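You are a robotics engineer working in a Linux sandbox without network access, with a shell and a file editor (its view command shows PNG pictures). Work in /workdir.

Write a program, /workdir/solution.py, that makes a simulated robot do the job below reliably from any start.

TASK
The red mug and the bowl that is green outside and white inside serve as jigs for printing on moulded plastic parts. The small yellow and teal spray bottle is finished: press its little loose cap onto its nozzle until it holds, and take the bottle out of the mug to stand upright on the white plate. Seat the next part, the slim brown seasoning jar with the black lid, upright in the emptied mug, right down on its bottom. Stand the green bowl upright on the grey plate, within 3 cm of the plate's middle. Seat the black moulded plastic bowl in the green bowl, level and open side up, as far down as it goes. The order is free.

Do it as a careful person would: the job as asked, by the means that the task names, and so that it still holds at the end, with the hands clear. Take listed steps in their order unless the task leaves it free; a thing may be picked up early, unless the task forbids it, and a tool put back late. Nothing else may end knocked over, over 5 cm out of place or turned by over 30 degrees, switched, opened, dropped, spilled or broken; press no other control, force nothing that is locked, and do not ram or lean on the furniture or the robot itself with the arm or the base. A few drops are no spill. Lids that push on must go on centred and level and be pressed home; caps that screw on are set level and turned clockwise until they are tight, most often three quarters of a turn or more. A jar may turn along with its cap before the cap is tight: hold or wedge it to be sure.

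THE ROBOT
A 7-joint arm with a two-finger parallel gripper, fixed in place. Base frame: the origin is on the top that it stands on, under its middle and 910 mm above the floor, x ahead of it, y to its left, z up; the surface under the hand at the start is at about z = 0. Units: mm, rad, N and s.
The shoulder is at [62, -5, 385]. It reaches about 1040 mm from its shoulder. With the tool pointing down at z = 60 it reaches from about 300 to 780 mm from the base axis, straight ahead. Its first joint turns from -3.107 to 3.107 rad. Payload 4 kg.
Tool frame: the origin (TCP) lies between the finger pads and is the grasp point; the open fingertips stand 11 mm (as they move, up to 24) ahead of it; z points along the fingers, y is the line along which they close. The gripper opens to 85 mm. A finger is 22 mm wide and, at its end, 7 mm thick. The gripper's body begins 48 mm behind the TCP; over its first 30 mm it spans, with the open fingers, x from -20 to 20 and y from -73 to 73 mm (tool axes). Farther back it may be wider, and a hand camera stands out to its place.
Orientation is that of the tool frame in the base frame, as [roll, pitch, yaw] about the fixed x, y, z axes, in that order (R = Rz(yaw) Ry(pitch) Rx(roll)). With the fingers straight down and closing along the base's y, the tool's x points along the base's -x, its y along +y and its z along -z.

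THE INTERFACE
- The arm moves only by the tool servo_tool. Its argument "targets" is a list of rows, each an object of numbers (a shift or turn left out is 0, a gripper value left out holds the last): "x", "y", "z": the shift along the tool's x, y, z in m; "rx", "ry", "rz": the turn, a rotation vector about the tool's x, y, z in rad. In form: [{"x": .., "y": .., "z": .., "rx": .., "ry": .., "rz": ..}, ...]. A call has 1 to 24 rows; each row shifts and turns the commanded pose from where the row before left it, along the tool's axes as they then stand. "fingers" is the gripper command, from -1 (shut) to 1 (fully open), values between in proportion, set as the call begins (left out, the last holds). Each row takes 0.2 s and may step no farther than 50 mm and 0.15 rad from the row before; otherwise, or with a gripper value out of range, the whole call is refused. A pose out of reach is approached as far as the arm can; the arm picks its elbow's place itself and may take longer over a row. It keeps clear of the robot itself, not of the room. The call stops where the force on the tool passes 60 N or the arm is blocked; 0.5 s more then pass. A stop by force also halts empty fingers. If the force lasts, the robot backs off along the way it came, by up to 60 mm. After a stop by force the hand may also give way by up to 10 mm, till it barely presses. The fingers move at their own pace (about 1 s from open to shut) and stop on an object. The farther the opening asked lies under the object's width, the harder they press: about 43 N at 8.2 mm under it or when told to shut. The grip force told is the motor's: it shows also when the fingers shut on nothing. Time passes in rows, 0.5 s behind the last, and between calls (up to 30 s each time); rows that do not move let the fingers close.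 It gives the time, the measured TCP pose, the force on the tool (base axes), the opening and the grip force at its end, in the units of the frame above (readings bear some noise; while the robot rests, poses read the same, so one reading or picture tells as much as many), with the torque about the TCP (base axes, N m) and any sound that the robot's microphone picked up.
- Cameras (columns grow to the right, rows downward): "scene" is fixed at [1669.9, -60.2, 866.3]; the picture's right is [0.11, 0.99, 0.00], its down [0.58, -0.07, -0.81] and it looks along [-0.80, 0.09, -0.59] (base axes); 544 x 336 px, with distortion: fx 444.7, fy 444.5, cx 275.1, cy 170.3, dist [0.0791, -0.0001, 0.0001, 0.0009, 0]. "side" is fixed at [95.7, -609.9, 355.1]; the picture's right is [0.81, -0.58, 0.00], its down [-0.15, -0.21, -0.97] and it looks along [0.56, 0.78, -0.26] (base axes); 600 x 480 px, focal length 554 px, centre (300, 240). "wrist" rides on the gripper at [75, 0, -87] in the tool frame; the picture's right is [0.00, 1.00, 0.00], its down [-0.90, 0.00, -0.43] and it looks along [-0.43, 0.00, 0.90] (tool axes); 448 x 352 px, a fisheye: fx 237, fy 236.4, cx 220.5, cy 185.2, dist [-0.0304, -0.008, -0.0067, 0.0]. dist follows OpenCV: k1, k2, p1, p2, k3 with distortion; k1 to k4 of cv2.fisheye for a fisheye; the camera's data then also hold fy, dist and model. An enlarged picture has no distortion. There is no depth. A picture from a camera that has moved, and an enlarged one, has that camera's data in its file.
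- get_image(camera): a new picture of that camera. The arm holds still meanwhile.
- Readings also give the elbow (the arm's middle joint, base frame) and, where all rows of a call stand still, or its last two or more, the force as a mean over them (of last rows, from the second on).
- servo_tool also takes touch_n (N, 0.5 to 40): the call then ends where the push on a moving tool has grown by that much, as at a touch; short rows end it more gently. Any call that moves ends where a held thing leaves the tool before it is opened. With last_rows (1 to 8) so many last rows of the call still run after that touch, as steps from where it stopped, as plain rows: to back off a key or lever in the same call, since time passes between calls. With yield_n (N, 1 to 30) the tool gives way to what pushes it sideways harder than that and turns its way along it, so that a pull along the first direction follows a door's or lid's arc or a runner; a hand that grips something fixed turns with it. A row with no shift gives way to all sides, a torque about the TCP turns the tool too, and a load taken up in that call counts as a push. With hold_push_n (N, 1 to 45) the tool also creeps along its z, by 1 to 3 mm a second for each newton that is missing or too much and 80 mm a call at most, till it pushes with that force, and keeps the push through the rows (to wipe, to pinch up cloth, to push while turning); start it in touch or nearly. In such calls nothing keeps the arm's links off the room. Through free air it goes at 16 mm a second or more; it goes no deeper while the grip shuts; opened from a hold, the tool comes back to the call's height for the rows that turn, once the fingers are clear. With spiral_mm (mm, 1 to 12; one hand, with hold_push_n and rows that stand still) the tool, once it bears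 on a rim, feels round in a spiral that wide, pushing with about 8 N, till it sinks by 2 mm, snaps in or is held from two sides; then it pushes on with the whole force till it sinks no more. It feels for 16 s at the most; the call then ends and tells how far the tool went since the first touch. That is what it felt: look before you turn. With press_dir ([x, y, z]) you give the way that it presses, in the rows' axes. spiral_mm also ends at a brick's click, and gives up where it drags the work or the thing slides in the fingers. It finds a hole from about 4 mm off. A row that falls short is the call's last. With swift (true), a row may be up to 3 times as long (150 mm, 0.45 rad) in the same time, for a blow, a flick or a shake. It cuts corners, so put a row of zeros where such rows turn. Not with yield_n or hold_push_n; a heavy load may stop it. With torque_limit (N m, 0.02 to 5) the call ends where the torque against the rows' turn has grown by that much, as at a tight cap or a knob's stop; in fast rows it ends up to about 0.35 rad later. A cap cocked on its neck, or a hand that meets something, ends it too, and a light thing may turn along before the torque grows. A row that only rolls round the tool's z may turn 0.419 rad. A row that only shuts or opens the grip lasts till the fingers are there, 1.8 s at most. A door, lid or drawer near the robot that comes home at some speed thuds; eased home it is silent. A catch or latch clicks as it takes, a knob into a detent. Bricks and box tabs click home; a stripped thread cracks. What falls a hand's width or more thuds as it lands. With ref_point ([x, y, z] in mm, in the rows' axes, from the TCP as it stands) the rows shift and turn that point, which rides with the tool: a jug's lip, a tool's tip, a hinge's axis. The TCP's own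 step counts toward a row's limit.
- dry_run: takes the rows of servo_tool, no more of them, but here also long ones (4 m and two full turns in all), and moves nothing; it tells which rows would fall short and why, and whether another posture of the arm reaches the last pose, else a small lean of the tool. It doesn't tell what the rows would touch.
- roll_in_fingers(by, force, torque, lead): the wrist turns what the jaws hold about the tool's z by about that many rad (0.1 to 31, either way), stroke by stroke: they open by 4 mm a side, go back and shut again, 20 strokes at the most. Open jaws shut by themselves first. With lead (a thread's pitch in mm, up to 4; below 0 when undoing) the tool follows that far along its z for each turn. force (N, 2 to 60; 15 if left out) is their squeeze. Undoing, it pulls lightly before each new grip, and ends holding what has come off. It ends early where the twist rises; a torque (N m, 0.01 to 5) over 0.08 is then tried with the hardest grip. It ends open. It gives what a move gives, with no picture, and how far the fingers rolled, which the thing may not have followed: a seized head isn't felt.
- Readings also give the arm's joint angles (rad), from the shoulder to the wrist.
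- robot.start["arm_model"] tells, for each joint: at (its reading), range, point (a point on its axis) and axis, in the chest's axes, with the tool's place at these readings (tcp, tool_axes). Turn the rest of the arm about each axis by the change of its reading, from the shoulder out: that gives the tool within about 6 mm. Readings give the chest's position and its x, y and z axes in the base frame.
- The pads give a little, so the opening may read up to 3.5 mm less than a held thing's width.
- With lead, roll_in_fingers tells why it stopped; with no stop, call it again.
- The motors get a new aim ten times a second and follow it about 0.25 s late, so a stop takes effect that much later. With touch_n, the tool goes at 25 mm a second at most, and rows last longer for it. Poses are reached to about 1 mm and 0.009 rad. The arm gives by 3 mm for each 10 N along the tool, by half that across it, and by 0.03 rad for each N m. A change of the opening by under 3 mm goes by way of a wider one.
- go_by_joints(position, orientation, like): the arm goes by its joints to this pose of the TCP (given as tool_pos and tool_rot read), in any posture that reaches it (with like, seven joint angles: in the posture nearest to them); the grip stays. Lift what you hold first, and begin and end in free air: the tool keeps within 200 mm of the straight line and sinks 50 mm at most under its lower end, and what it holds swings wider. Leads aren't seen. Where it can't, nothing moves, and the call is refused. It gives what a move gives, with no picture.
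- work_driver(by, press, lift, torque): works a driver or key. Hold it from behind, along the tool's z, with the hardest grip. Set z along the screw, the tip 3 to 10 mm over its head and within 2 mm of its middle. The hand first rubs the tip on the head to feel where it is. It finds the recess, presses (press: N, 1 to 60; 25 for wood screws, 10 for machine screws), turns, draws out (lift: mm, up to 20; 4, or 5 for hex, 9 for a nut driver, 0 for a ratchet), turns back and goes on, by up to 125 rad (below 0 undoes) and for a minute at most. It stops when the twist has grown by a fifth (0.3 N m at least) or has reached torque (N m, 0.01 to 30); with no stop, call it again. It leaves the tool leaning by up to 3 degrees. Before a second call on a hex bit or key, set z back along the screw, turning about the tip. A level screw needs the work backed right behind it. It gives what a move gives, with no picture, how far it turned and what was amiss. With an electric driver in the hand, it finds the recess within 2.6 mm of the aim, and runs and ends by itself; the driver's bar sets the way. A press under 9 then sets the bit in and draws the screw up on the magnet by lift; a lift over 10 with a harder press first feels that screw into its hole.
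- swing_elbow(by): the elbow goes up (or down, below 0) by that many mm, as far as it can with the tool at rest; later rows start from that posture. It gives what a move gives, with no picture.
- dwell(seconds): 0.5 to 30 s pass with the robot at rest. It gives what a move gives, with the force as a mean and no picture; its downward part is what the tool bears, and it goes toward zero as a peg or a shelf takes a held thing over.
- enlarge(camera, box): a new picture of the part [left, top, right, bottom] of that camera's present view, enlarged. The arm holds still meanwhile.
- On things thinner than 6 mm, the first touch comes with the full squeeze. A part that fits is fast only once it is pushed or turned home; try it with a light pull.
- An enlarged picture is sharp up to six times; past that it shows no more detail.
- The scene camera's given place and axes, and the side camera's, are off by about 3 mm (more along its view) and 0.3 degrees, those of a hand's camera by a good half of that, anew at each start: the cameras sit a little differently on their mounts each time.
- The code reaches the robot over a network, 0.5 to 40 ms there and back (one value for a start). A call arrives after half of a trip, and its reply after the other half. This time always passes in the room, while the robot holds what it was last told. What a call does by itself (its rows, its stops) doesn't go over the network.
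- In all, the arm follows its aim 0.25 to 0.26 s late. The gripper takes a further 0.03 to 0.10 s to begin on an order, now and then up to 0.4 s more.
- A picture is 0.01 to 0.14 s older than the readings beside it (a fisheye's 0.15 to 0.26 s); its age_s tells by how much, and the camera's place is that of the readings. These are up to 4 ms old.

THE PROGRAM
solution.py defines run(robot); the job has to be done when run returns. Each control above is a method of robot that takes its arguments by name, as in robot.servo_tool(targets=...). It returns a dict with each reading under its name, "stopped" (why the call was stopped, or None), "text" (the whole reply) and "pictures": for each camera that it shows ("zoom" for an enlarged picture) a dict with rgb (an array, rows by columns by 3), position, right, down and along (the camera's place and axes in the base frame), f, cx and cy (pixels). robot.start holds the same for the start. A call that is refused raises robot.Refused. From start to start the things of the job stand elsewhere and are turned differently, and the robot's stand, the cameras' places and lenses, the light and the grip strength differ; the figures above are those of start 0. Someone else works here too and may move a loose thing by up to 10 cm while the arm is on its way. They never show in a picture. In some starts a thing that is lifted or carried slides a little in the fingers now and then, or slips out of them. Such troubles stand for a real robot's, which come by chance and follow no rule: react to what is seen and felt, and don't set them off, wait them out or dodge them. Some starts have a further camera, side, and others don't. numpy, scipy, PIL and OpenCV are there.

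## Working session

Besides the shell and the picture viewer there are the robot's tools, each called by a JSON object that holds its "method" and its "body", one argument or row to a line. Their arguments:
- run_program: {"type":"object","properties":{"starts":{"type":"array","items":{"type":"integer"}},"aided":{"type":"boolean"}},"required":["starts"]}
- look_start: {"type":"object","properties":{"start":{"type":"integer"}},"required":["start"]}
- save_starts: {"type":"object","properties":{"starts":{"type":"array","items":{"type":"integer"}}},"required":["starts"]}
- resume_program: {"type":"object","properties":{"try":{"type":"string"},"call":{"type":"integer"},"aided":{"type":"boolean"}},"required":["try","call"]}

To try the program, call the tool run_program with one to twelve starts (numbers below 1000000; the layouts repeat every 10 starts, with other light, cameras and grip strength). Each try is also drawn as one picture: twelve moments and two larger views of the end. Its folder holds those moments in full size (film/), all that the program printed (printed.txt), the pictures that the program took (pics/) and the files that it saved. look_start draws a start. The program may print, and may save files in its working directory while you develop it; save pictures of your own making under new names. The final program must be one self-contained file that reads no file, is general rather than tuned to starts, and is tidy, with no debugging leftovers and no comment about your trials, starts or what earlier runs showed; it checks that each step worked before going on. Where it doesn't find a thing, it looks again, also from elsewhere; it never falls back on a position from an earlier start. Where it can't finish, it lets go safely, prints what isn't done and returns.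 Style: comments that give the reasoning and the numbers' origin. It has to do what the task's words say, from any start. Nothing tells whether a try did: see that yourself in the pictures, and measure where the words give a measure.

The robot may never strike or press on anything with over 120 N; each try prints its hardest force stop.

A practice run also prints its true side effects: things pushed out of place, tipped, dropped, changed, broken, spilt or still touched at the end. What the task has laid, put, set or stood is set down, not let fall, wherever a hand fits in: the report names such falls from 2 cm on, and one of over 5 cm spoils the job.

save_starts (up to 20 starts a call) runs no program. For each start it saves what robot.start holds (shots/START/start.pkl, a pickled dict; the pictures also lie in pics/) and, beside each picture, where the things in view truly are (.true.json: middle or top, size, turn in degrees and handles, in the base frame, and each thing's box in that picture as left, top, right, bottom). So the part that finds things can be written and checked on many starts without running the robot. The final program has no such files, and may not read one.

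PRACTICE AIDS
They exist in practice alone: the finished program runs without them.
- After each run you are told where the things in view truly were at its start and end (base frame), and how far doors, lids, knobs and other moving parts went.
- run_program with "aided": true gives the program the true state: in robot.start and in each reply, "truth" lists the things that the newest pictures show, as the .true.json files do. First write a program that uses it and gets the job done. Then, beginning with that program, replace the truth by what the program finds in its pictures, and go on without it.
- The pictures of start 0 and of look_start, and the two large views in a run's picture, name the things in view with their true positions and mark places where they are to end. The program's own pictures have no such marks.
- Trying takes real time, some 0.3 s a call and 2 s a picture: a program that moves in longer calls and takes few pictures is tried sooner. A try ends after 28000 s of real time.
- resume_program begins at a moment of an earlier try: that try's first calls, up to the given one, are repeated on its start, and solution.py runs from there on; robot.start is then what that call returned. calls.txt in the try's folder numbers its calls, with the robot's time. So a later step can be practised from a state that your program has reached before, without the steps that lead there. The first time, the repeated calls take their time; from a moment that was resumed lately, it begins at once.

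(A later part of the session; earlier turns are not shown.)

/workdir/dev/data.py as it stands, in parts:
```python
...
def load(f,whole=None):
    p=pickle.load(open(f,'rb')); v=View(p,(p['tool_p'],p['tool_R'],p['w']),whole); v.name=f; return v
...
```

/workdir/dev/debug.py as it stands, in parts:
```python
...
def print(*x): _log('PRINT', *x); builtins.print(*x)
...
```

{"method": "run_program", "body": {
  "starts": [250,251,252,253,254,255,256,257,258,259]
}}

```text
start 250: the program ran to its end; ended at 338 s after 272 calls; force stops 0; side effects: none; picture: runs/047_start250/film.png
truly, at the start (base frame, mm): throat spray bottle middle [680.0, -70.0, 83.0], turned 0.0 degrees; small serving plate middle [464.0, -74.0, 13.0], turned 4.0 degrees; seasoning jar middle [582.0, 88.0, 63.0], turned 87.0 degrees; mug middle [680.0, -88.0, 48.0], turned -90.0 degrees; cereal bowl middle [850.0, 150.0, 34.0], turned 0.0 degrees; side plate middle [840.0, -40.0, 10.0], turned 0.0 degrees; black plastic bowl middle [712.0, 257.0, 30.0], turned 0.0 degrees; seasoning jar flip lid middle [582.0, 88.0, 130.0], turned to -0.0 degrees (shut 0.0, open 150.0)
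truly, at the end (base frame, mm): throat spray bottle middle [464.0, -73.0, 82.0], turned 0.0 degrees; small serving plate middle [464.0, -74.0, 13.0], turned 4.0 degrees; seasoning jar middle [681.0, -70.0, 70.0], turned 67.0 degrees; mug middle [680.0, -88.0, 48.0], turned -90.0 degrees; cereal bowl middle [841.0, -38.0, 40.0], turned -50.0 degrees; side plate middle [840.0, -40.0, 10.0], turned 0.0 degrees; black plastic bowl middle [840.0, -38.0, 64.0], turned -62.0 degrees; lid middle [464.0, -73.0, 166.0], turned -115.0 degrees; seasoning jar flip lid middle [681.0, -71.0, 137.0], turned to -0.0 degrees (shut 0.0, open 150.0); spinach leaf middle [340.0, 263.0, 8.0], turned 90.0 degrees; clear salad tub middle [310.0, 267.0, 43.0], turned 95.0 degrees; bag of shredded cheese middle [494.0, 388.0, 54.0]; spinach leaf middle [278.0, 196.0, 9.0], turned 21.0 degrees; crumpled clear bag middle [628.0, 387.0, 41.0]
truly, parts that move: seasoning jar flip lid turns from 0 (shut) to 150 (open) degrees: -0 at the start, -0 to 0.1 on the way, -0 at the end; salt canister spout turns from 0 (shut) to 60 (open) degrees: -0 at the start, -0 to -0 on the way, -0 at the end; egg carton lid turns from 0 (shut) to 165 (open) degrees: 6.9 at the start, 6.9 to 6.9 on the way, 6.9 at the end
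Trouble: the thing left the fingers

start 251: the program ran to its end; ended at 257 s after 215 calls; force stops 0; side effects: none; picture: runs/047_start251/film.png
truly, at the start (base frame, mm): throat spray bottle middle [680.0, -20.0, 83.0], turned 0.0 degrees; small serving plate middle [499.0, -11.0, 13.0], turned -99.0 degrees; seasoning jar middle [528.0, 200.0, 63.0], turned -132.0 degrees; mug middle [680.0, -38.0, 48.0], turned -90.0 degrees; cereal bowl middle [850.0, 200.0, 34.0], turned 0.0 degrees; side plate middle [840.0, 10.0, 10.0], turned 0.0 degrees; black plastic bowl middle [712.0, 307.0, 30.0], turned 0.0 degrees; seasoning jar flip lid middle [528.0, 200.0, 130.0], turned to -0.0 degrees (shut 0.0, open 150.0)
truly, at the end (base frame, mm): throat spray bottle middle [498.0, -11.0, 82.0], turned 0.0 degrees; small serving plate middle [499.0, -11.0, 13.0], turned -98.0 degrees; seasoning jar middle [681.0, -20.0, 70.0], turned 115.0 degrees; mug middle [680.0, -38.0, 48.0], turned -90.0 degrees; cereal bowl middle [840.0, 12.0, 40.0], turned -51.0 degrees; side plate middle [840.0, 10.0, 10.0], turned 0.0 degrees; black plastic bowl middle [840.0, 12.0, 64.0], turned -55.0 degrees; lid middle [498.0, -11.0, 166.0], turned -79.0 degrees; seasoning jar flip lid middle [682.0, -20.0, 137.0], turned to -0.0 degrees (shut 0.0, open 150.0); spinach leaf middle [278.0, 246.0, 9.0], turned 21.0 degrees; spinach leaf middle [340.0, 313.0, 8.0], turned 90.0 degrees; clear salad tub middle [310.0, 317.0, 43.0], turned 95.0 degrees
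truly, parts that move: seasoning jar flip lid turns from 0 (shut) to 150 (open) degrees: -0 at the start, -0 to -0 on the way, -0 at the end; salt canister spout turns from 0 (shut) to 60 (open) degrees: -0 at the start, -0 to -0 on the way, -0 at the end; egg carton lid turns from 0 (shut) to 165 (open) degrees: 6.9 at the start, 6.9 to 6.9 on the way, 6.9 at the end

start 252: the program ran to its end; ended at 137 s after 88 calls; force stops 0; side effects: throat spray tipped; throat spray was dropped, not set down; picture: runs/047_start252/film.png
truly, at the start (base frame, mm): throat spray bottle middle [730.0, -20.0, 83.0], turned 0.0 degrees; small serving plate middle [335.0, -17.0, 13.0], turned -172.0 degrees; seasoning jar middle [604.0, 231.0, 63.0], turned -104.0 degrees; mug middle [730.0, -38.0, 48.0], turned -90.0 degrees; cereal bowl middle [900.0, 200.0, 34.0], turned 0.0 degrees; side plate middle [890.0, 10.0, 10.0], turned 0.0 degrees; black plastic bowl middle [762.0, 307.0, 30.0], turned 0.0 degrees; seasoning jar flip lid middle [604.0, 231.0, 130.0], turned to -0.0 degrees (shut 0.0, open 150.0); clear salad tub middle [360.0, 317.0, 43.0], turned 95.0 degrees; spinach leaf middle [390.0, 313.0, 8.0], turned 90.0 degrees; bag of shredded cheese middle [544.0, 438.0, 54.0]; spinach leaf middle [328.0, 246.0, 9.0], turned 21.0 degrees; spinach leaf middle [338.0, 398.0, 9.0], turned 160.0 degrees; crumpled clear bag middle [678.0, 437.0, 41.0]; lid middle [720.0, 100.0, 16.0], turned 0.0 degrees
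truly, at the end (base frame, mm): throat spray bottle middle [426.0, 118.0, 33.0], turned -52.0 degrees; small serving plate middle [335.0, -17.0, 13.0], turned -171.0 degrees; seasoning jar middle [604.0, 231.0, 63.0], turned -104.0 degrees; mug middle [730.0, -38.0, 48.0], turned -90.0 degrees; cereal bowl middle [900.0, 200.0, 34.0], turned 0.0 degrees; side plate middle [890.0, 10.0, 10.0], turned 0.0 degrees; black plastic bowl middle [762.0, 307.0, 30.0], turned 0.0 degrees; seasoning jar flip lid middle [604.0, 231.0, 130.0], turned to -0.0 degrees (shut 0.0, open 150.0); spinach leaf middle [328.0, 246.0, 9.0], turned 21.0 degrees; lid middle [731.0, -22.0, 23.0], turned -70.0 degrees
truly, parts that move: seasoning jar flip lid turns from 0 (shut) to 150 (open) degrees: -0 at the start, -0 to -0 on the way, -0 at the end; salt canister spout turns from 0 (shut) to 60 (open) degrees: -0 at the start, -0 to -0 on the way, -0 at the end
Trouble: the capped bottle has slipped too far in the fingers
Not done: seating the capped bottle in or on the white plate.
Not done: seating the jar in or on the mug.
Not done: seating the green bowl in or on the grey plate.
Not done: seating the black bowl in or on the green bowl.

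start 253: the program ran to its end; ended at 265 s after 218 calls; force stops 0; side effects: none; picture: runs/047_start253/film.png
truly, at the start (base frame, mm): throat spray bottle middle [680.0, -70.0, 83.0], turned 0.0 degrees; small serving plate middle [475.0, -20.0, 13.0], turned -91.0 degrees; seasoning jar middle [542.0, 189.0, 63.0], turned -143.0 degrees; mug middle [680.0, -88.0, 48.0], turned -90.0 degrees; cereal bowl middle [850.0, 150.0, 34.0], turned 0.0 degrees; side plate middle [849.0, -79.0, 10.0], turned 90.0 degrees; black plastic bowl middle [712.0, 257.0, 30.0], turned 0.0 degrees
truly, at the end (base frame, mm): throat spray bottle middle [476.0, -20.0, 82.0], turned 10.0 degrees; small serving plate middle [475.0, -20.0, 13.0], turned -91.0 degrees; seasoning jar middle [683.0, -70.0, 70.0], turned 97.0 degrees; mug middle [680.0, -88.0, 48.0], turned -90.0 degrees; cereal bowl middle [851.0, -81.0, 40.0], turned -60.0 degrees; side plate middle [849.0, -79.0, 10.0], turned 90.0 degrees; black plastic bowl middle [850.0, -82.0, 64.0], turned -63.0 degrees; lid middle [476.0, -20.0, 166.0], turned -79.0 degrees; seasoning jar flip lid middle [683.0, -69.0, 137.0], turned to 0.0 degrees (shut 0.0, open 150.0); spinach leaf middle [340.0, 263.0, 8.0], turned 90.0 degrees; clear salad tub middle [310.0, 267.0, 43.0], turned 95.0 degrees; bag of shredded cheese middle [494.0, 388.0, 54.0]; spinach leaf middle [278.0, 196.0, 9.0], turned 21.0 degrees; crumpled clear bag middle [628.0, 387.0, 41.0]
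truly, parts that move: seasoning jar flip lid turns from 0 (shut) to 150 (open) degrees: -0 at the start, -0 to 0.1 on the way, 0 at the end; salt canister spout turns from 0 (shut) to 60 (open) degrees: -0 at the start, -0 to -0 on the way, -0 at the end; egg carton lid turns from 0 (shut) to 165 (open) degrees: 6.9 at the start, 6.9 to 6.9 on the way, 6.9 at the end

start 254: the program ran to its end; ended at 261 s after 219 calls; force stops 0; side effects: none; picture: runs/047_start254/film.png
truly, at the start (base frame, mm): throat spray bottle middle [630.0, -20.0, 83.0], turned 0.0 degrees; small serving plate middle [452.0, -18.0, 13.0], turned -180.0 degrees; seasoning jar middle [500.0, 175.0, 63.0], turned -167.0 degrees; mug middle [630.0, -38.0, 48.0], turned -90.0 degrees; cereal bowl middle [800.0, 200.0, 34.0], turned 0.0 degrees; side plate middle [790.0, 10.0, 10.0], turned 0.0 degrees; black plastic bowl middle [662.0, 307.0, 30.0], turned 0.0 degrees; seasoning jar flip lid middle [500.0, 175.0, 130.0], turned to -0.0 degrees (shut 0.0, open 150.0); bag of shredded cheese middle [444.0, 438.0, 54.0]; clear salad tub middle [260.0, 317.0, 43.0], turned 95.0 degrees; crumpled clear bag middle [578.0, 437.0, 41.0]; spinach leaf middle [290.0, 313.0, 8.0], turned 90.0 degrees; spinach leaf middle [238.0, 398.0, 9.0], turned 160.0 degrees; short pepper oil bottle middle [269.0, 606.0, 126.0], turned 50.0 degrees; spinach leaf middle [228.0, 246.0, 9.0], turned 21.0 degrees; wide herb oil bottle middle [389.0, 659.0, 129.0], turned 50.0 degrees
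truly, at the end (base frame, mm): throat spray bottle middle [453.0, -17.0, 82.0], turned 0.0 degrees; small serving plate middle [452.0, -18.0, 13.0], turned -180.0 degrees; seasoning jar middle [631.0, -21.0, 70.0], turned 84.0 degrees; mug middle [630.0, -38.0, 48.0], turned -90.0 degrees; cereal bowl middle [790.0, 13.0, 40.0], turned -49.0 degrees; side plate middle [790.0, 10.0, 10.0], turned 0.0 degrees; black plastic bowl middle [790.0, 13.0, 64.0], turned -59.0 degrees; lid middle [453.0, -17.0, 166.0], turned -79.0 degrees; seasoning jar flip lid middle [632.0, -21.0, 137.0], turned to 0.0 degrees (shut 0.0, open 150.0); salt canister spout middle [830.0, 329.0, 137.0], turned to -0.0 degrees (shut 0.0, open 60.0)
truly, parts that move: seasoning jar flip lid turns from 0 (shut) to 150 (open) degrees: -0 at the start, -0 to -0 on the way, 0 at the end; salt canister spout turns from 0 (shut) to 60 (open) degrees: -0 at the start, -0 to -0 on the way, -0 at the end; egg carton lid turns from 0 (shut) to 165 (open) degrees: 6.9 at the start, 6.9 to 6.9 on the way, 6.9 at the end

start 255: the program ran to its end; ended at 258 s after 202 calls; force stops 0; side effects: none; picture: runs/047_start255/film.png
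truly, at the start (base frame, mm): throat spray bottle middle [680.0, -20.0, 83.0], turned 0.0 degrees; small serving plate middle [409.0, 10.0, 13.0], turned 73.0 degrees; seasoning jar middle [503.0, 263.0, 63.0], turned -59.0 degrees; mug middle [680.0, -38.0, 48.0], turned -90.0 degrees; cereal bowl middle [850.0, 200.0, 34.0], turned 0.0 degrees; side plate middle [840.0, 10.0, 10.0], turned 0.0 degrees; black plastic bowl middle [712.0, 307.0, 30.0], turned 0.0 degrees
truly, at the end (base frame, mm): throat spray bottle middle [409.0, 10.0, 82.0], turned 0.0 degrees; small serving plate middle [409.0, 10.0, 13.0], turned 73.0 degrees; seasoning jar middle [685.0, -18.0, 70.0], turned -88.0 degrees; mug middle [681.0, -38.0, 48.0], turned -90.0 degrees; cereal bowl middle [839.0, 12.0, 40.0], turned -50.0 degrees; side plate middle [840.0, 10.0, 10.0], turned 0.0 degrees; black plastic bowl middle [839.0, 11.0, 64.0], turned -56.0 degrees; lid middle [409.0, 10.0, 166.0], turned -80.0 degrees; seasoning jar flip lid middle [685.0, -18.0, 137.0], turned to -0.0 degrees (shut 0.0, open 150.0); spinach leaf middle [278.0, 246.0, 9.0], turned 21.0 degrees
truly, parts that move: seasoning jar flip lid turns from 0 (shut) to 150 (open) degrees: -0 at the start, -0 to -0 on the way, -0 at the end; salt canister spout turns from 0 (shut) to 60 (open) degrees: -0 at the start, -0 to -0 on the way, -0 at the end; egg carton lid turns from 0 (shut) to 165 (open) degrees: 6.9 at the start, 6.9 to 6.9 on the way, 6.9 at the end
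Not done: seating the capped bottle in or on the white plate.

start 256: the program ran to its end; ended at 244 s after 203 calls; force stops 0; side effects: none; picture: runs/047_start256/film.png
truly, at the start (base frame, mm): throat spray bottle middle [730.0, -20.0, 83.0], turned 0.0 degrees; small serving plate middle [361.0, 8.0, 13.0], turned -170.0 degrees; seasoning jar middle [542.0, 266.0, 63.0], turned -110.0 degrees; mug middle [730.0, -38.0, 48.0], turned -90.0 degrees; cereal bowl middle [900.0, 200.0, 34.0], turned 0.0 degrees; side plate middle [890.0, 10.0, 10.0], turned 0.0 degrees; black plastic bowl middle [716.0, 263.0, 30.0], turned 89.0 degrees
truly, at the end (base frame, mm): throat spray bottle middle [361.0, 8.0, 82.0], turned 0.0 degrees; small serving plate middle [361.0, 8.0, 13.0], turned -170.0 degrees; seasoning jar middle [735.0, -20.0, 70.0], turned -139.0 degrees; mug middle [730.0, -38.0, 48.0], turned -90.0 degrees; cereal bowl middle [888.0, 13.0, 40.0], turned -61.0 degrees; side plate middle [890.0, 10.0, 10.0], turned 0.0 degrees; black plastic bowl middle [887.0, 13.0, 64.0], turned 44.0 degrees; lid middle [361.0, 8.0, 166.0], turned -79.0 degrees; seasoning jar flip lid middle [735.0, -19.0, 137.0], turned to -0.0 degrees (shut 0.0, open 150.0); spinach leaf middle [328.0, 246.0, 9.0], turned 21.0 degrees; clear salad tub middle [360.0, 317.0, 43.0], turned 95.0 degrees; spinach leaf middle [390.0, 313.0, 8.0], turned 90.0 degrees
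truly, parts that move: seasoning jar flip lid turns from 0 (shut) to 150 (open) degrees: -0 at the start, -0 to -0 on the way, -0 at the end; salt canister spout turns from 0 (shut) to 60 (open) degrees: -0 at the start, -0 to -0 on the way, -0 at the end

start 257: the program ran to its end; ended at 253 s after 214 calls; force stops 0; side effects: none; picture: runs/047_start257/film.png
truly, at the start (base frame, mm): throat spray bottle middle [680.0, -20.0, 83.0], turned 0.0 degrees; small serving plate middle [442.0, 39.0, 13.0], turned 92.0 degrees; seasoning jar middle [536.0, 235.0, 63.0], turned -150.0 degrees; mug middle [680.0, -38.0, 48.0], turned -90.0 degrees; cereal bowl middle [850.0, 200.0, 34.0], turned 0.0 degrees; side plate middle [840.0, 10.0, 10.0], turned 0.0 degrees; black plastic bowl middle [712.0, 307.0, 30.0], turned 0.0 degrees; seasoning jar flip lid middle [536.0, 235.0, 130.0], turned to -0.0 degrees (shut 0.0, open 150.0); clear salad tub middle [310.0, 317.0, 43.0], turned 95.0 degrees; spinach leaf middle [340.0, 313.0, 8.0], turned 90.0 degrees; bag of shredded cheese middle [494.0, 438.0, 54.0]; spinach leaf middle [278.0, 246.0, 9.0], turned 21.0 degrees; spinach leaf middle [288.0, 398.0, 9.0], turned 160.0 degrees; short pepper oil bottle middle [319.0, 606.0, 126.0], turned 50.0 degrees
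truly, at the end (base frame, mm): throat spray bottle middle [442.0, 40.0, 82.0], turned 10.0 degrees; small serving plate middle [442.0, 39.0, 13.0], turned 92.0 degrees; seasoning jar middle [684.0, -20.0, 70.0], turned -88.0 degrees; mug middle [680.0, -38.0, 48.0], turned -90.0 degrees; cereal bowl middle [843.0, 11.0, 40.0], turned -50.0 degrees; side plate middle [840.0, 10.0, 10.0], turned 0.0 degrees; black plastic bowl middle [843.0, 11.0, 64.0], turned -56.0 degrees; lid middle [442.0, 40.0, 166.0], turned -70.0 degrees; seasoning jar flip lid middle [684.0, -20.0, 137.0], turned to -0.0 degrees (shut 0.0, open 150.0); spinach leaf middle [278.0, 246.0, 9.0], turned 21.0 degrees; spinach leaf middle [340.0, 313.0, 8.0], turned 90.0 degrees; clear salad tub middle [310.0, 317.0, 43.0], turned 95.0 degrees
truly, parts that move: seasoning jar flip lid turns from 0 (shut) to 150 (open) degrees: -0 at the start, -0 to -0 on the way, -0 at the end; salt canister spout turns from 0 (shut) to 60 (open) degrees: -0 at the start, -0 to -0 on the way, -0 at the end; egg carton lid turns from 0 (shut) to 165 (open) degrees: 6.9 at the start, 6.9 to 6.9 on the way, 6.9 at the end

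start 258: the program ran to its end; ended at 247 s after 208 calls; force stops 0; side effects: none; picture: runs/047_start258/film.png
truly, at the start (base frame, mm): throat spray bottle middle [680.0, -20.0, 83.0], turned 0.0 degrees; small serving plate middle [510.0, 10.0, 13.0], turned 0.0 degrees; seasoning jar middle [531.0, 176.0, 63.0], turned 128.0 degrees; mug middle [680.0, -38.0, 48.0], turned -90.0 degrees; cereal bowl middle [850.0, 200.0, 34.0], turned 0.0 degrees; side plate middle [840.0, 10.0, 10.0], turned 0.0 degrees; black plastic bowl middle [712.0, 307.0, 30.0], turned 0.0 degrees; seasoning jar flip lid middle [531.0, 176.0, 130.0], turned to -0.0 degrees (shut 0.0, open 150.0)
truly, at the end (base frame, mm): throat spray bottle middle [509.0, 9.0, 82.0], turned 0.0 degrees; small serving plate middle [510.0, 10.0, 13.0], turned 0.0 degrees; seasoning jar middle [682.0, -23.0, 70.0], turned 104.0 degrees; mug middle [680.0, -38.0, 48.0], turned -90.0 degrees; cereal bowl middle [845.0, 15.0, 40.0], turned -51.0 degrees; side plate middle [840.0, 10.0, 10.0], turned 0.0 degrees; black plastic bowl middle [845.0, 15.0, 64.0], turned -47.0 degrees; lid middle [509.0, 9.0, 166.0], turned -78.0 degrees; seasoning jar flip lid middle [683.0, -23.0, 137.0], turned to 0.0 degrees (shut 0.0, open 150.0); spinach leaf middle [278.0, 246.0, 9.0], turned 21.0 degrees; spinach leaf middle [340.0, 313.0, 8.0], turned 90.0 degrees; clear salad tub middle [310.0, 317.0, 43.0], turned 95.0 degrees
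truly, parts that move: seasoning jar flip lid turns from 0 (shut) to 150 (open) degrees: -0 at the start, -0 to 0.1 on the way, 0 at the end; salt canister spout turns from 0 (shut) to 60 (open) degrees: -0 at the start, -0 to -0 on the way, -0 at the end; egg carton lid turns from 0 (shut) to 165 (open) degrees: 6.9 at the start, 6.9 to 6.9 on the way, 6.9 at the end

start 259: the program ran to its end; ended at 232 s after 197 calls; force stops 0; side effects: none; picture: runs/047_start259/film.png
truly, at the start (base frame, mm): throat spray bottle middle [730.0, -20.0, 83.0], turned 0.0 degrees; small serving plate middle [494.0, 1.0, 13.0], turned -177.0 degrees; seasoning jar middle [544.0, 177.0, 63.0], turned 126.0 degrees; mug middle [730.0, -38.0, 48.0], turned -90.0 degrees; cereal bowl middle [900.0, 200.0, 34.0], turned 0.0 degrees; side plate middle [890.0, 10.0, 10.0], turned 0.0 degrees; black plastic bowl middle [719.0, 253.0, 30.0], turned 4.0 degrees; seasoning jar flip lid middle [544.0, 177.0, 130.0], turned to -0.0 degrees (shut 0.0, open 150.0); lid middle [720.0, 100.0, 16.0], turned 0.0 degrees; spinach leaf middle [328.0, 246.0, 9.0], turned 21.0 degrees
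truly, at the end (base frame, mm): throat spray bottle middle [493.0, 2.0, 82.0], turned 0.0 degrees; small serving plate middle [494.0, 1.0, 13.0], turned -176.0 degrees; seasoning jar middle [732.0, -18.0, 70.0], turned 104.0 degrees; mug middle [730.0, -38.0, 48.0], turned -90.0 degrees; cereal bowl middle [894.0, 20.0, 40.0], turned -56.0 degrees; side plate middle [890.0, 10.0, 10.0], turned 0.0 degrees; black plastic bowl middle [894.0, 20.0, 64.0], turned -53.0 degrees; lid middle [493.0, 2.0, 166.0], turned -79.0 degrees; seasoning jar flip lid middle [732.0, -18.0, 137.0], turned to -0.0 degrees (shut 0.0, open 150.0); spinach leaf middle [328.0, 246.0, 9.0], turned 21.0 degrees; clear salad tub middle [360.0, 317.0, 43.0], turned 95.0 degrees; spinach leaf middle [390.0, 313.0, 8.0], turned 90.0 degrees
truly, parts that move: seasoning jar flip lid turns from 0 (shut) to 150 (open) degrees: -0 at the start, -0 to 0.2 on the way, -0 at the end; salt canister spout turns from 0 (shut) to 60 (open) degrees: -0 at the start, -0 to -0 on the way, -0 at the end
```

View /workdir/runs/047_start252/film.png

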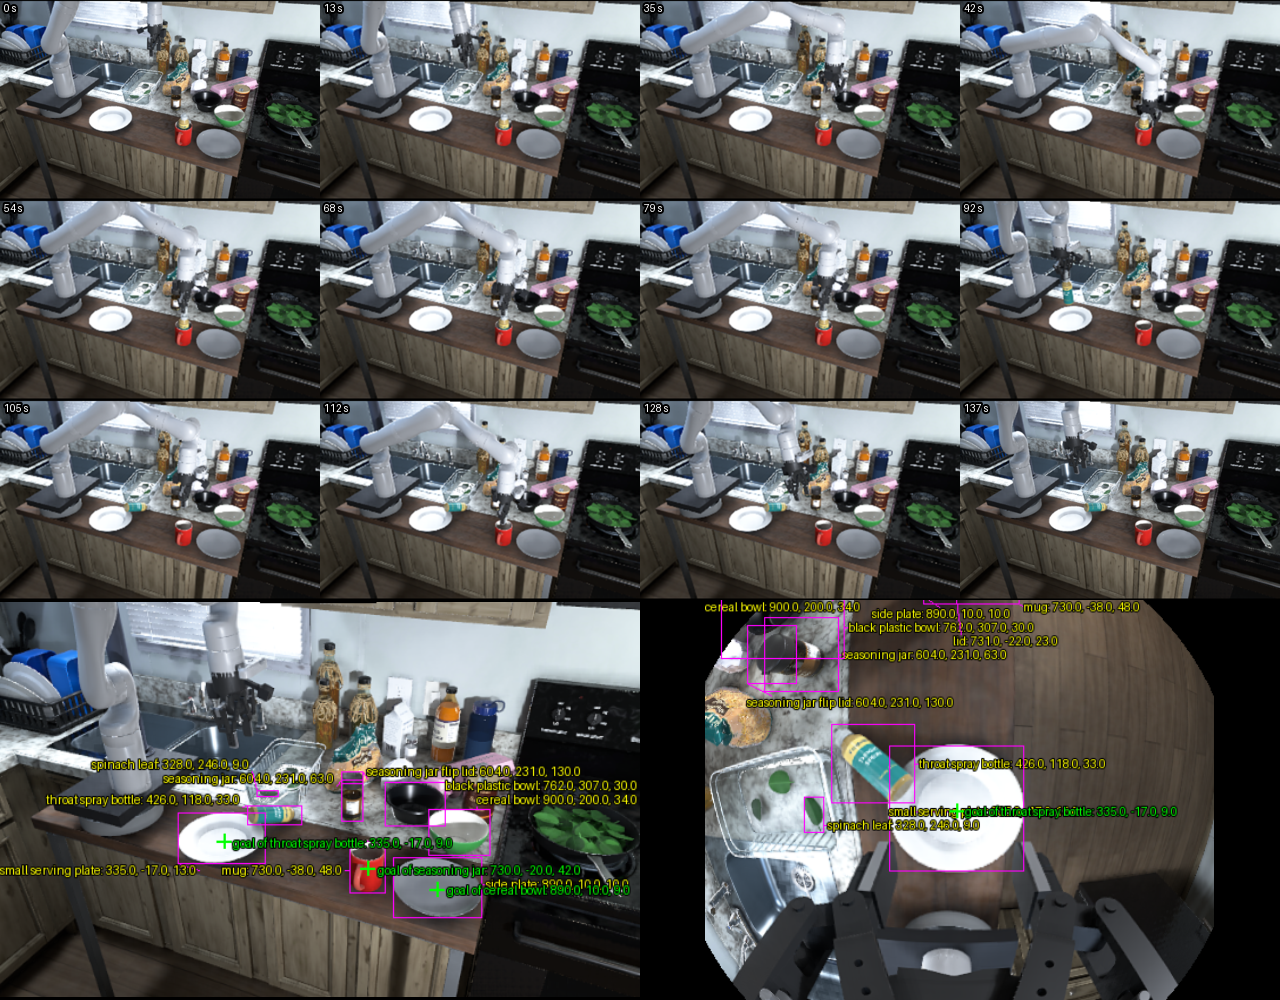

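```bash
cd /workdir && cat runs/047_start252/calls.txt | tr '\n' ';'; echo; ls runs/047_start252/pics | grep png | tr '\n' ' '; echo; ls runs/047_start255/pics | grep png | tr '\n' ' '; sed -n 760,840p solution.py; sed -n 886,1000p solution.py; sed -n 625,660p solution.py
```

```text
1 7.8 s go_by_joints;2 9.6 s servo_tool;3 10.6 s dwell;4 10.7 s get_image;5 12.8 s servo_tool;6 13.9 s dwell;7 13.9 s get_image;8 29.7 s dwell;9 33.1 s servo_tool;10 34.4 s servo_tool;11 35.5 s dwell;12 35.5 s get_image;13 37.5 s servo_tool;14 38.5 s dwell;15 38.6 s get_image;16 38.7 s enlarge;17 39.6 s servo_tool;18 41.6 s servo_tool;19 42.6 s dwell;20 42.6 s get_image;21 43.6 s servo_tool;22 45.0 s servo_tool;23 46.0 s dwell;24 46.1 s get_image;25 46.1 s enlarge;26 48.3 s servo_tool;27 51.5 s servo_tool;28 52.6 s dwell;29 52.6 s get_image;30 52.7 s enlarge;31 54.4 s servo_tool;32 58.2 s servo_tool;33 62.2 s servo_tool;34 63.1 s servo_tool;35 64.7 s dwell;36 67.8 s servo_tool;37 68.7 s servo_tool;38 69.7 s servo_tool;39 70.7 s servo_tool;40 71.7 s dwell;41 71.7 s get_image;42 71.8 s enlarge;43 73.4 s servo_tool;44 74.3 s servo_tool;45 75.4 s dwell;46 75.4 s get_image;47 76.4 s servo_tool;48 77.5 s dwell;49 77.5 s get_image;50 77.6 s enlarge;51 78.7 s servo_tool;52 81.6 s servo_tool;53 82.7 s dwell;54 82.7 s get_image;55 83.7 s servo_tool;56 85.0 s servo_tool;57 86.6 s servo_tool;58 87.6 s dwell;59 87.7 s get_image;60 87.8 s enlarge;61 91.6 s servo_tool;62 92.8 s servo_tool;63 93.8 s dwell;64 93.9 s get_image;65 95.5 s servo_tool;66 99.3 s servo_tool;67 104.8 s servo_tool;68 110.1 s servo_tool;69 111.8 s servo_tool;70 113.5 s servo_tool;71 114.7 s servo_tool;72 115.6 s servo_tool;73 116.6 s servo_tool;74 118.2 s servo_tool;75 119.2 s dwell;76 119.2 s get_image;77 121.3 s servo_tool;78 122.4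 s dwell;79 122.4 s get_image;80 128.2 s servo_tool;81 129.3 s dwell;82 129.3 s get_image;83 132.0 s servo_tool;84 133.0 s dwell;85 133.1 s get_image;86 135.7 s servo_tool;87 136.8 s dwell;88 136.8 s get_image;
000_scene.png 000_side.png 000_wrist.png 005_wrist.png 009_wrist.png 016_wrist.png 019_wrist.png 020_zoom.png 025_wrist.png 029_wrist.png 030_zoom.png 035_wrist.png 036_zoom.png 050_wrist.png 051_zoom.png 056_wrist.png 059_wrist.png 060_zoom.png 065_wrist.png 071_wrist.png 072_zoom.png 077_wrist.png 093_wrist.png 096_wrist.png 100_wrist.png 103_wrist.png 107_wrist.png 
000_scene.png 000_side.png 000_wrist.png 005_wrist.png 009_wrist.png 016_wrist.png 019_wrist.png 020_zoom.png 025_wrist.png 029_wrist.png 030_zoom.png 035_wrist.png 036_zoom.png 054_wrist.png 055_zoom.png 060_wrist.png 063_wrist.png 064_zoom.png 069_wrist.png 075_wrist.png 076_zoom.png 080_wrist.png 091_wrist.png 092_zoom.png 098_wrist.png 101_wrist.png 102_zoom.png 107_wrist.png 113_wrist.png 114_zoom.png 118_wrist.png 119_zoom.png 123_wrist.png 133_wrist.png 134_zoom.png 140_wrist.png 144_wrist.png 145_zoom.png 149_wrist.png 155_wrist.png 160_wrist.png 165_wrist.png 174_wrist.png 175_zoom.png 180_wrist.png 184_wrist.png 188_wrist.png 194_wrist.png 198_wrist.png 202_wrist.png 208_wrist.png 213_wrist.png 214_zoom.png 219_wrist.png 222_wrist.png 226_wrist.png 229_wrist.png 232_wrist.png             if (body.tilt > LEVEL and body.score > max(least, upright.score + .05, best.score)
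                    and max(judge(view, body, others)[1] for view in views) > .45):
                best = body
        return best

    def search(self, kind, views, middle, reach):
        """The best match for the thing within reach of the middle, on the table or in a holder.

        From some heights an empty holder's rim passes for the thing, and may score up to 0.15 more.
        So holders out of reach are left out, and a sound find on the table is given that much.
        """
        regions, seats, least = [(0., middle, reach)], [], SHAPES[kind].least
        for holder in set(SEATS.get(kind, ())) & set(self.things):
            if np.linalg.norm(self.things[holder].foot[:2] - middle[:2]) < reach:
                seats.append(self.seat(kind, holder))
                regions.append((seats[-1].foot[2], seats[-1].foot, .5 * SHAPES[holder].radius))
        spotted = []
        for view in views:
            for level, *region in [] if view.enlarged else regions:
                spotted += [body for body in spot(view, kind, level, *region, 5)
                            if abs(self.rested(body).foot[2] - level) < 2
                            and not any(clash(body, other) for other in self.things.values() if other.kind != kind)
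                            and all(apart(body, old) > 5 for old in spotted)]
        found = [fit(views, body, self.others(kind), FLAT) for body in spotted]
        found.sort(key=lambda body: -body.score - .15 * (body.score > least and not self.holder_of(body)))
        best = found[0] if found else Body(kind, np.append(middle[:2], 0.))
        if best.score < SURE:
            # A bowl that leans on a plate's rim tilts by some 0.4 rad, one wedged in the other by twice that.
            leans = [(body, .4 * way) for body in found[:3] + seats for way in COMPASS[::6]]
            leans += [(seat, .75 * way) for seat in seats for way in COMPASS[::3]]
            best = self.or_askew(best, [body.moved(10 * UP, turn(lean), body.top) for body, lean in leans], views)
        return best if best.score > least or best.tilt > LEVEL else None

    def recognise(self, kind, views):
        """The thing measured anew, where it was last seen or where it has been moved to, or None."""
        body = self.measure(self.things[kind], views)
        if body.score < SURE:
            better = self.search(kind, views, body.foot, STRAYED)
            if better and better.score > body.score + .1:
                return better
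        return body if body.score > STILL_THERE else None

    def survey(self, kinds):
        """Finds the things from high up. What is not found is sought from other places too."""
        views = []
        for outlooks in OUTLOOKS:
            for place, bearing, lean in outlooks:
                self.travel(np.array(place, float), pointing_down(bearing, lean))
                views += self.arm.look()
            missing = []
            for kind in kinds:
                body = kind in self.things and self.recognise(kind, views) or self.search(kind, views, *WORKSPACE)
                if body:
                    self.things[kind] = body
                    self.homes.setdefault(kind, body)
                else:
                    missing.append(kind)
            # A holder that shows too little of itself is vouched for by what is found seated in it.
            holders = [self.holder_of(self.things[kind]) for kind in kinds if kind not in missing]
            kinds = [kind for kind in missing if not any(holder and holder.kind == kind for holder in holders)]
            if not kinds:
                return
        for kind in kinds:
            self.things.pop(kind, None)

    def still_at(self, kind, views, within):
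        """Measures a thing anew and tells whether it stands as was thought, within that many mm.
        If the pictures do not show it, the hand goes to look for it from elsewhere."""
        old, body = self.things[kind], self.recognise(kind, views)
        if body:
            self.things[kind] = body
            return apart(body, old) < within and angle_between(body.axis, old.axis) < 3 * LEVEL
        self.survey([kind])
        if kind not in self.things:
            raise Trouble("the %s is nowhere to be seen" % kind)
        return False

    def notice_changes(self, views, busy):
        """Follows up the other things in plain sight, so that the ways keep clear of them."""
        for kind, old in list(self.things.items()):
            if kind != busy and judge(views[0], old, self.others(kind))[1] > .7:
    # -- Moving --

    def clear_height(self, place, axes):
        """The least height of the TCP at which the hand and its load pass over that spot."""
        point = np.append(place[:2], 0.)
        middles, radii = hand_balls(point, axes, self.arm.opening)
        lows, height = middles[:, 2] - radii - 15, CRUISE
        if self.held:
            # A load may slide by 10 mm, and a wide one may sag by 0.2 rad.
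            load = self.held.moved(point, axes)
            ends = np.array([load.foot, load.top])
            middles, radii = np.vstack([middles, ends]), np.append(radii, [load.shape.radius] * 2)
            lows = np.append(lows, ends[:, 2] - load.shape.radius * (np.sin(load.tilt) + .2) - 20)
            height = 10 - lows.min()
        for body in self.things.values():
            near = np.linalg.norm((middles - body.foot)[:, :2], axis=1) < radii + body.shape.girths.max() + 20
            if near.any():
                height = max(height, body.top[2] - lows[near].min())
        return height

    def rise(self, place, axes):
        """Goes up to the height that passes over all things on the way to the pose, and gives it."""
        arm = self.arm
        height = max(self.clear_height(*pose) for pose in arm.way(place, axes))
        top = reachable(arm.place, height, arm.axes)
        if arm.place[2] < top[2] - 3:
            arm.move(top)
        return height

    def travel(self, place, axes):
        """Goes up, across and down to the pose."""
        arm = self.arm
        top = reachable(place, max(self.rise(place, axes), place[2]), axes)
        # Far out the hand owes its reach to its lean, and has to draw in to swing round.
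        lack = -min(spare_reach(*pose) for pose in arm.way(top, axes))
        if lack > 2:
            inward = 1.5 * lack * heading(bearing_of(SHOULDER - place))
            for stop in ((arm.place + inward, arm.axes), (top + inward, axes), (top, axes)):
                top = reachable(stop[0], max(self.rise(*stop), stop[0][2]), stop[1])
                arm.move(top, stop[1])
        else:
            arm.move(top, axes)
        if place[2] < top[2] - 3:
            arm.move(place, axes)

    def widen_room(self):
        """Cupboards hang over the back of the worktop and clutter stands there. The wrist keeps
        within the hull of the robot and the places where the things of the job have stood."""
        for body in self.things.values():
            self.room = np.maximum(self.room, COMPASS @ body.foot + body.shape.radius)

    def obstacles(self, body):
        """The things that the hand must keep clear of while it works at this body."""
        holder = self.holder_of(body)
        return [other for other in self.things.values() if other.kind != body.kind and other is not holder]

    # -- Taking hold --

    def best_grip(self, body, side, pitch, shunned=None):
        """The cheapest radial direction for a grip of that style on the body, with its cost."""
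        grip, obstacles = GRIPS[body.kind], self.obstacles(body)
        swing = -side * np.pi / 2 if grip.radius else 0.
        costs = np.array([awkwardness(*grip.pose(body, out, side, pitch), grip.opening, obstacles, self.room, swing)
                          for out in COMPASS])
        if body.tilt > LEVEL:
            # Where a bowl lies askew, its rim is free on the high side.
            costs += 25 * (1 + COMPASS @ body.axis / np.sin(body.tilt))
        if shunned is not None:
            costs += 60 * abs(COMPASS @ shunned)
        return costs.min(), COMPASS[costs.argmin()]

    def plan_grip(self, body, goal, shunned):
        """The grip that is easiest both where the body stands and at its goal."""
        self.widen_room()
        options = []
        for side in (-1, 1) if GRIPS[body.kind].radius else (1,):
            # A pitch about the pads gains reach. Past 0.6 rad the load hides much of its holder, so
            # that is kept for a bowl that lies askew and takes up some of the pitch itself.
            for pitch in (0., .2, -.2, .4, -.4, .6, -.6) + (.8, 1.) * int(body.tilt > LEVEL):
                here, out = self.best_grip(body, side, pitch, shunned)
                there = self.best_grip(goal, side, pitch)[0]
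                if max(here, there) < 100:
                    options.append((here + there + 40 * abs(pitch), (out, side, pitch)))
        if not options:
            raise Trouble("the hand cannot get at the %s" % body.kind)
        return min(options, key=lambda option: option[0])[1]

    def approach(self, kind, style):
        """Brings the open fingers round the thing, with a look from high up, from close by and at
        the end. Gives False, with the hand clear, if the thing has been moved meanwhile."""
        arm, grip = self.arm, GRIPS[kind]
        place, axes = grip.pose(self.things[kind], *style)
        hover = place - STAND_OFF * axes[:, 2]
        self.travel(np.append(hover[:2], max(hover[2], CRUISE)), axes)
        arm.fingers(grip.opening)
        views = arm.look()
        self.notice_changes(views, kind)
        if not self.still_at(kind, views, 20):
            return False
        # The close look is taken with the fingertips 15 mm short of the thing's top.
        back = (SHAPES[kind].height - grip.height + fingertip(grip.opening) - grip.ahead + 15) * axes[:, 2]
        arm.move(grip.pose(self.things[kind], *style)[0] - back, axes)
        if not self.still_at(kind, arm.look(self.things[kind]), 10):
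            return False
        place, axes = grip.pose(self.things[kind], *style)
        arm.move(place - back, axes, within=1.5)
        if not arm.stroke(place, axes, 5., touch=6):
            body = self.measure(self.things[kind], arm.look())
            if body.score > STILL_THERE and apart(body, self.things[kind]) < 6:
                arm.move(place, axes, within=1.2)
                return True
        arm.move(place - STAND_OFF * axes[:, 2], axes)
        return False

    def pick(self, goal):
def reachable(spot, height, axes):
    """The TCP's place over the spot at that height, or as high as the arm gets there."""
    x, y, z = wrist(np.append(spot[:2], 0.), axes) - SHOULDER
    return np.append(spot[:2], min(height, np.sqrt(max((ARM_LENGTH - 2) ** 2 - x * x - y * y, 0)) - z))


def hand_balls(place, axes, opening):
    """Middles and radii of balls that cover the fingers, their linkage, the camera and the wrist."""
    half = opening / 2
    balls = [(0, 0, -75, 26), (0, 0, -110, 40), (83, 0, -104, 22), (-41, 0, -107, 24), (0, 0, -160, 48),
             (0, 0, -220, 48)]
    for side in (-1, 1):
        balls += [(0, side * (half + 4), 12, 11), (0, side * (half + 7), -10, 13), (0, side * (half + 18), -38, 16),
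                  (0, side * (half / 2 + 38), -60, 18), (0, side * 58, -82, 18)]
    balls = np.array(balls, float)
    return place + balls[:, :3] @ axes.T, balls[:, 3]


def awkwardness(place, axes, opening, obstacles, room, swing):
    """The cost of working at a pose: 0 is ideal, over 100 is not to be tried.

    room tells how far out the wrist may go toward each point of the compass.
    swing is the camera's best bearing, counted from straight away from the robot.
    """
    middles, radii = hand_balls(place, axes, opening)
    gaps = np.array([(body.distances(middles) - radii).min() for body in obstacles] + [99.])
    hover = place - STAND_OFF * axes[:, 2]
    reach = min(spare_reach(place, axes), spare_reach(place + 115 * UP, axes),
                spare_reach(np.append(hover[:2], CRUISE), axes))
    bearing = bearing_of(axes[:, 0]) - bearing_of(place - SHOULDER)
    beyond = (COMPASS @ wrist(hover, axes) - room).max()
    barred = (gaps.min() < 3 or (middles[:, 2] - radii).min() < 2 or beyond > 0
              or reach < 3 or abs(bearing) > 2.45)
    twist = 5 * abs(bearing - swing) + 15 * max(abs(bearing) - np.pi / 2, 0)
    return np.maximum(25 - gaps, 0).sum() + max(20 - reach, 0) + twist + 100 * barred
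```

```bash
cd /workdir && python3 - <<'E'
from PIL import Image
import json
n=['065_wrist','071_wrist','072_zoom','077_wrist']
ims=[Image.open(f'runs/047_start252/pics/{k}.png').convert('RGB') for k in n]
for k in n: print(k,json.load(open(f'runs/047_start252/pics/{k}.json')))
sheet=Image.new('RGB',(1792,1408))
for k,i in enumerate(ims):
    i=i.resize((i.width*2,i.height*2),Image.LANCZOS) if 'wrist' in n[k] else i.resize((704,704))
    sheet.paste(i,(896*(k%2),704*(k//2)))
sheet.save('dev/z252.png')
E
ls runs/047_start252/film
```

```text
065_wrist {'position': [803.0, -17.8, 247.2], 'right': [-0.0073, -1.0, 0.0015], 'down': [-0.9025, 0.0072, 0.4305], 'along': [-0.4305, 0.0018, -0.9026], 'f': 237.0, 'cx': 220.5, 'cy': 185.2, 'fy': 236.4, 'dist': [-0.0304, -0.008, -0.0067, 0.0], 'model': 'fisheye', 'age_s': 0.217}
071_wrist {'position': [804.9, -20.2, 358.5], 'right': [0.0012, -1.0, 0.002], 'down': [-0.9016, -0.0001, 0.4327], 'along': [-0.4327, -0.0023, -0.9016], 'f': 237.0, 'cx': 220.5, 'cy': 185.2, 'fy': 236.4, 'dist': [-0.0304, -0.008, -0.0067, 0.0], 'model': 'fisheye', 'age_s': 0.232}
072_zoom {'position': [804.9, -20.1, 358.5], 'right': [0.0012, -1.0, 0.002], 'down': [-0.9016, -0.0002, 0.4327], 'along': [-0.4327, -0.0023, -0.9016], 'f': 462.3, 'cx': 226.5, 'cy': 150.3, 'age_s': 0.221}
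077_wrist {'position': [412.2, -11.0, 282.0], 'right': [0.0089, -0.9999, -0.0091], 'down': [-0.898, -0.0121, 0.44], 'along': [-0.4401, 0.0043, -0.898], 'f': 237.0, 'cx': 220.5, 'cy': 185.2, 'fy': 236.4, 'dist': [-0.0304, -0.008, -0.0067, 0.0], 'model': 'fisheye', 'age_s': 0.219}
00_0s.png
01_13s.png
02_35s.png
03_42s.png
04_54s.png
05_68s.png
06_79s.png
07_92s.png
08_105s.png
09_112s.png
10_128s.png
11_137s.png
```

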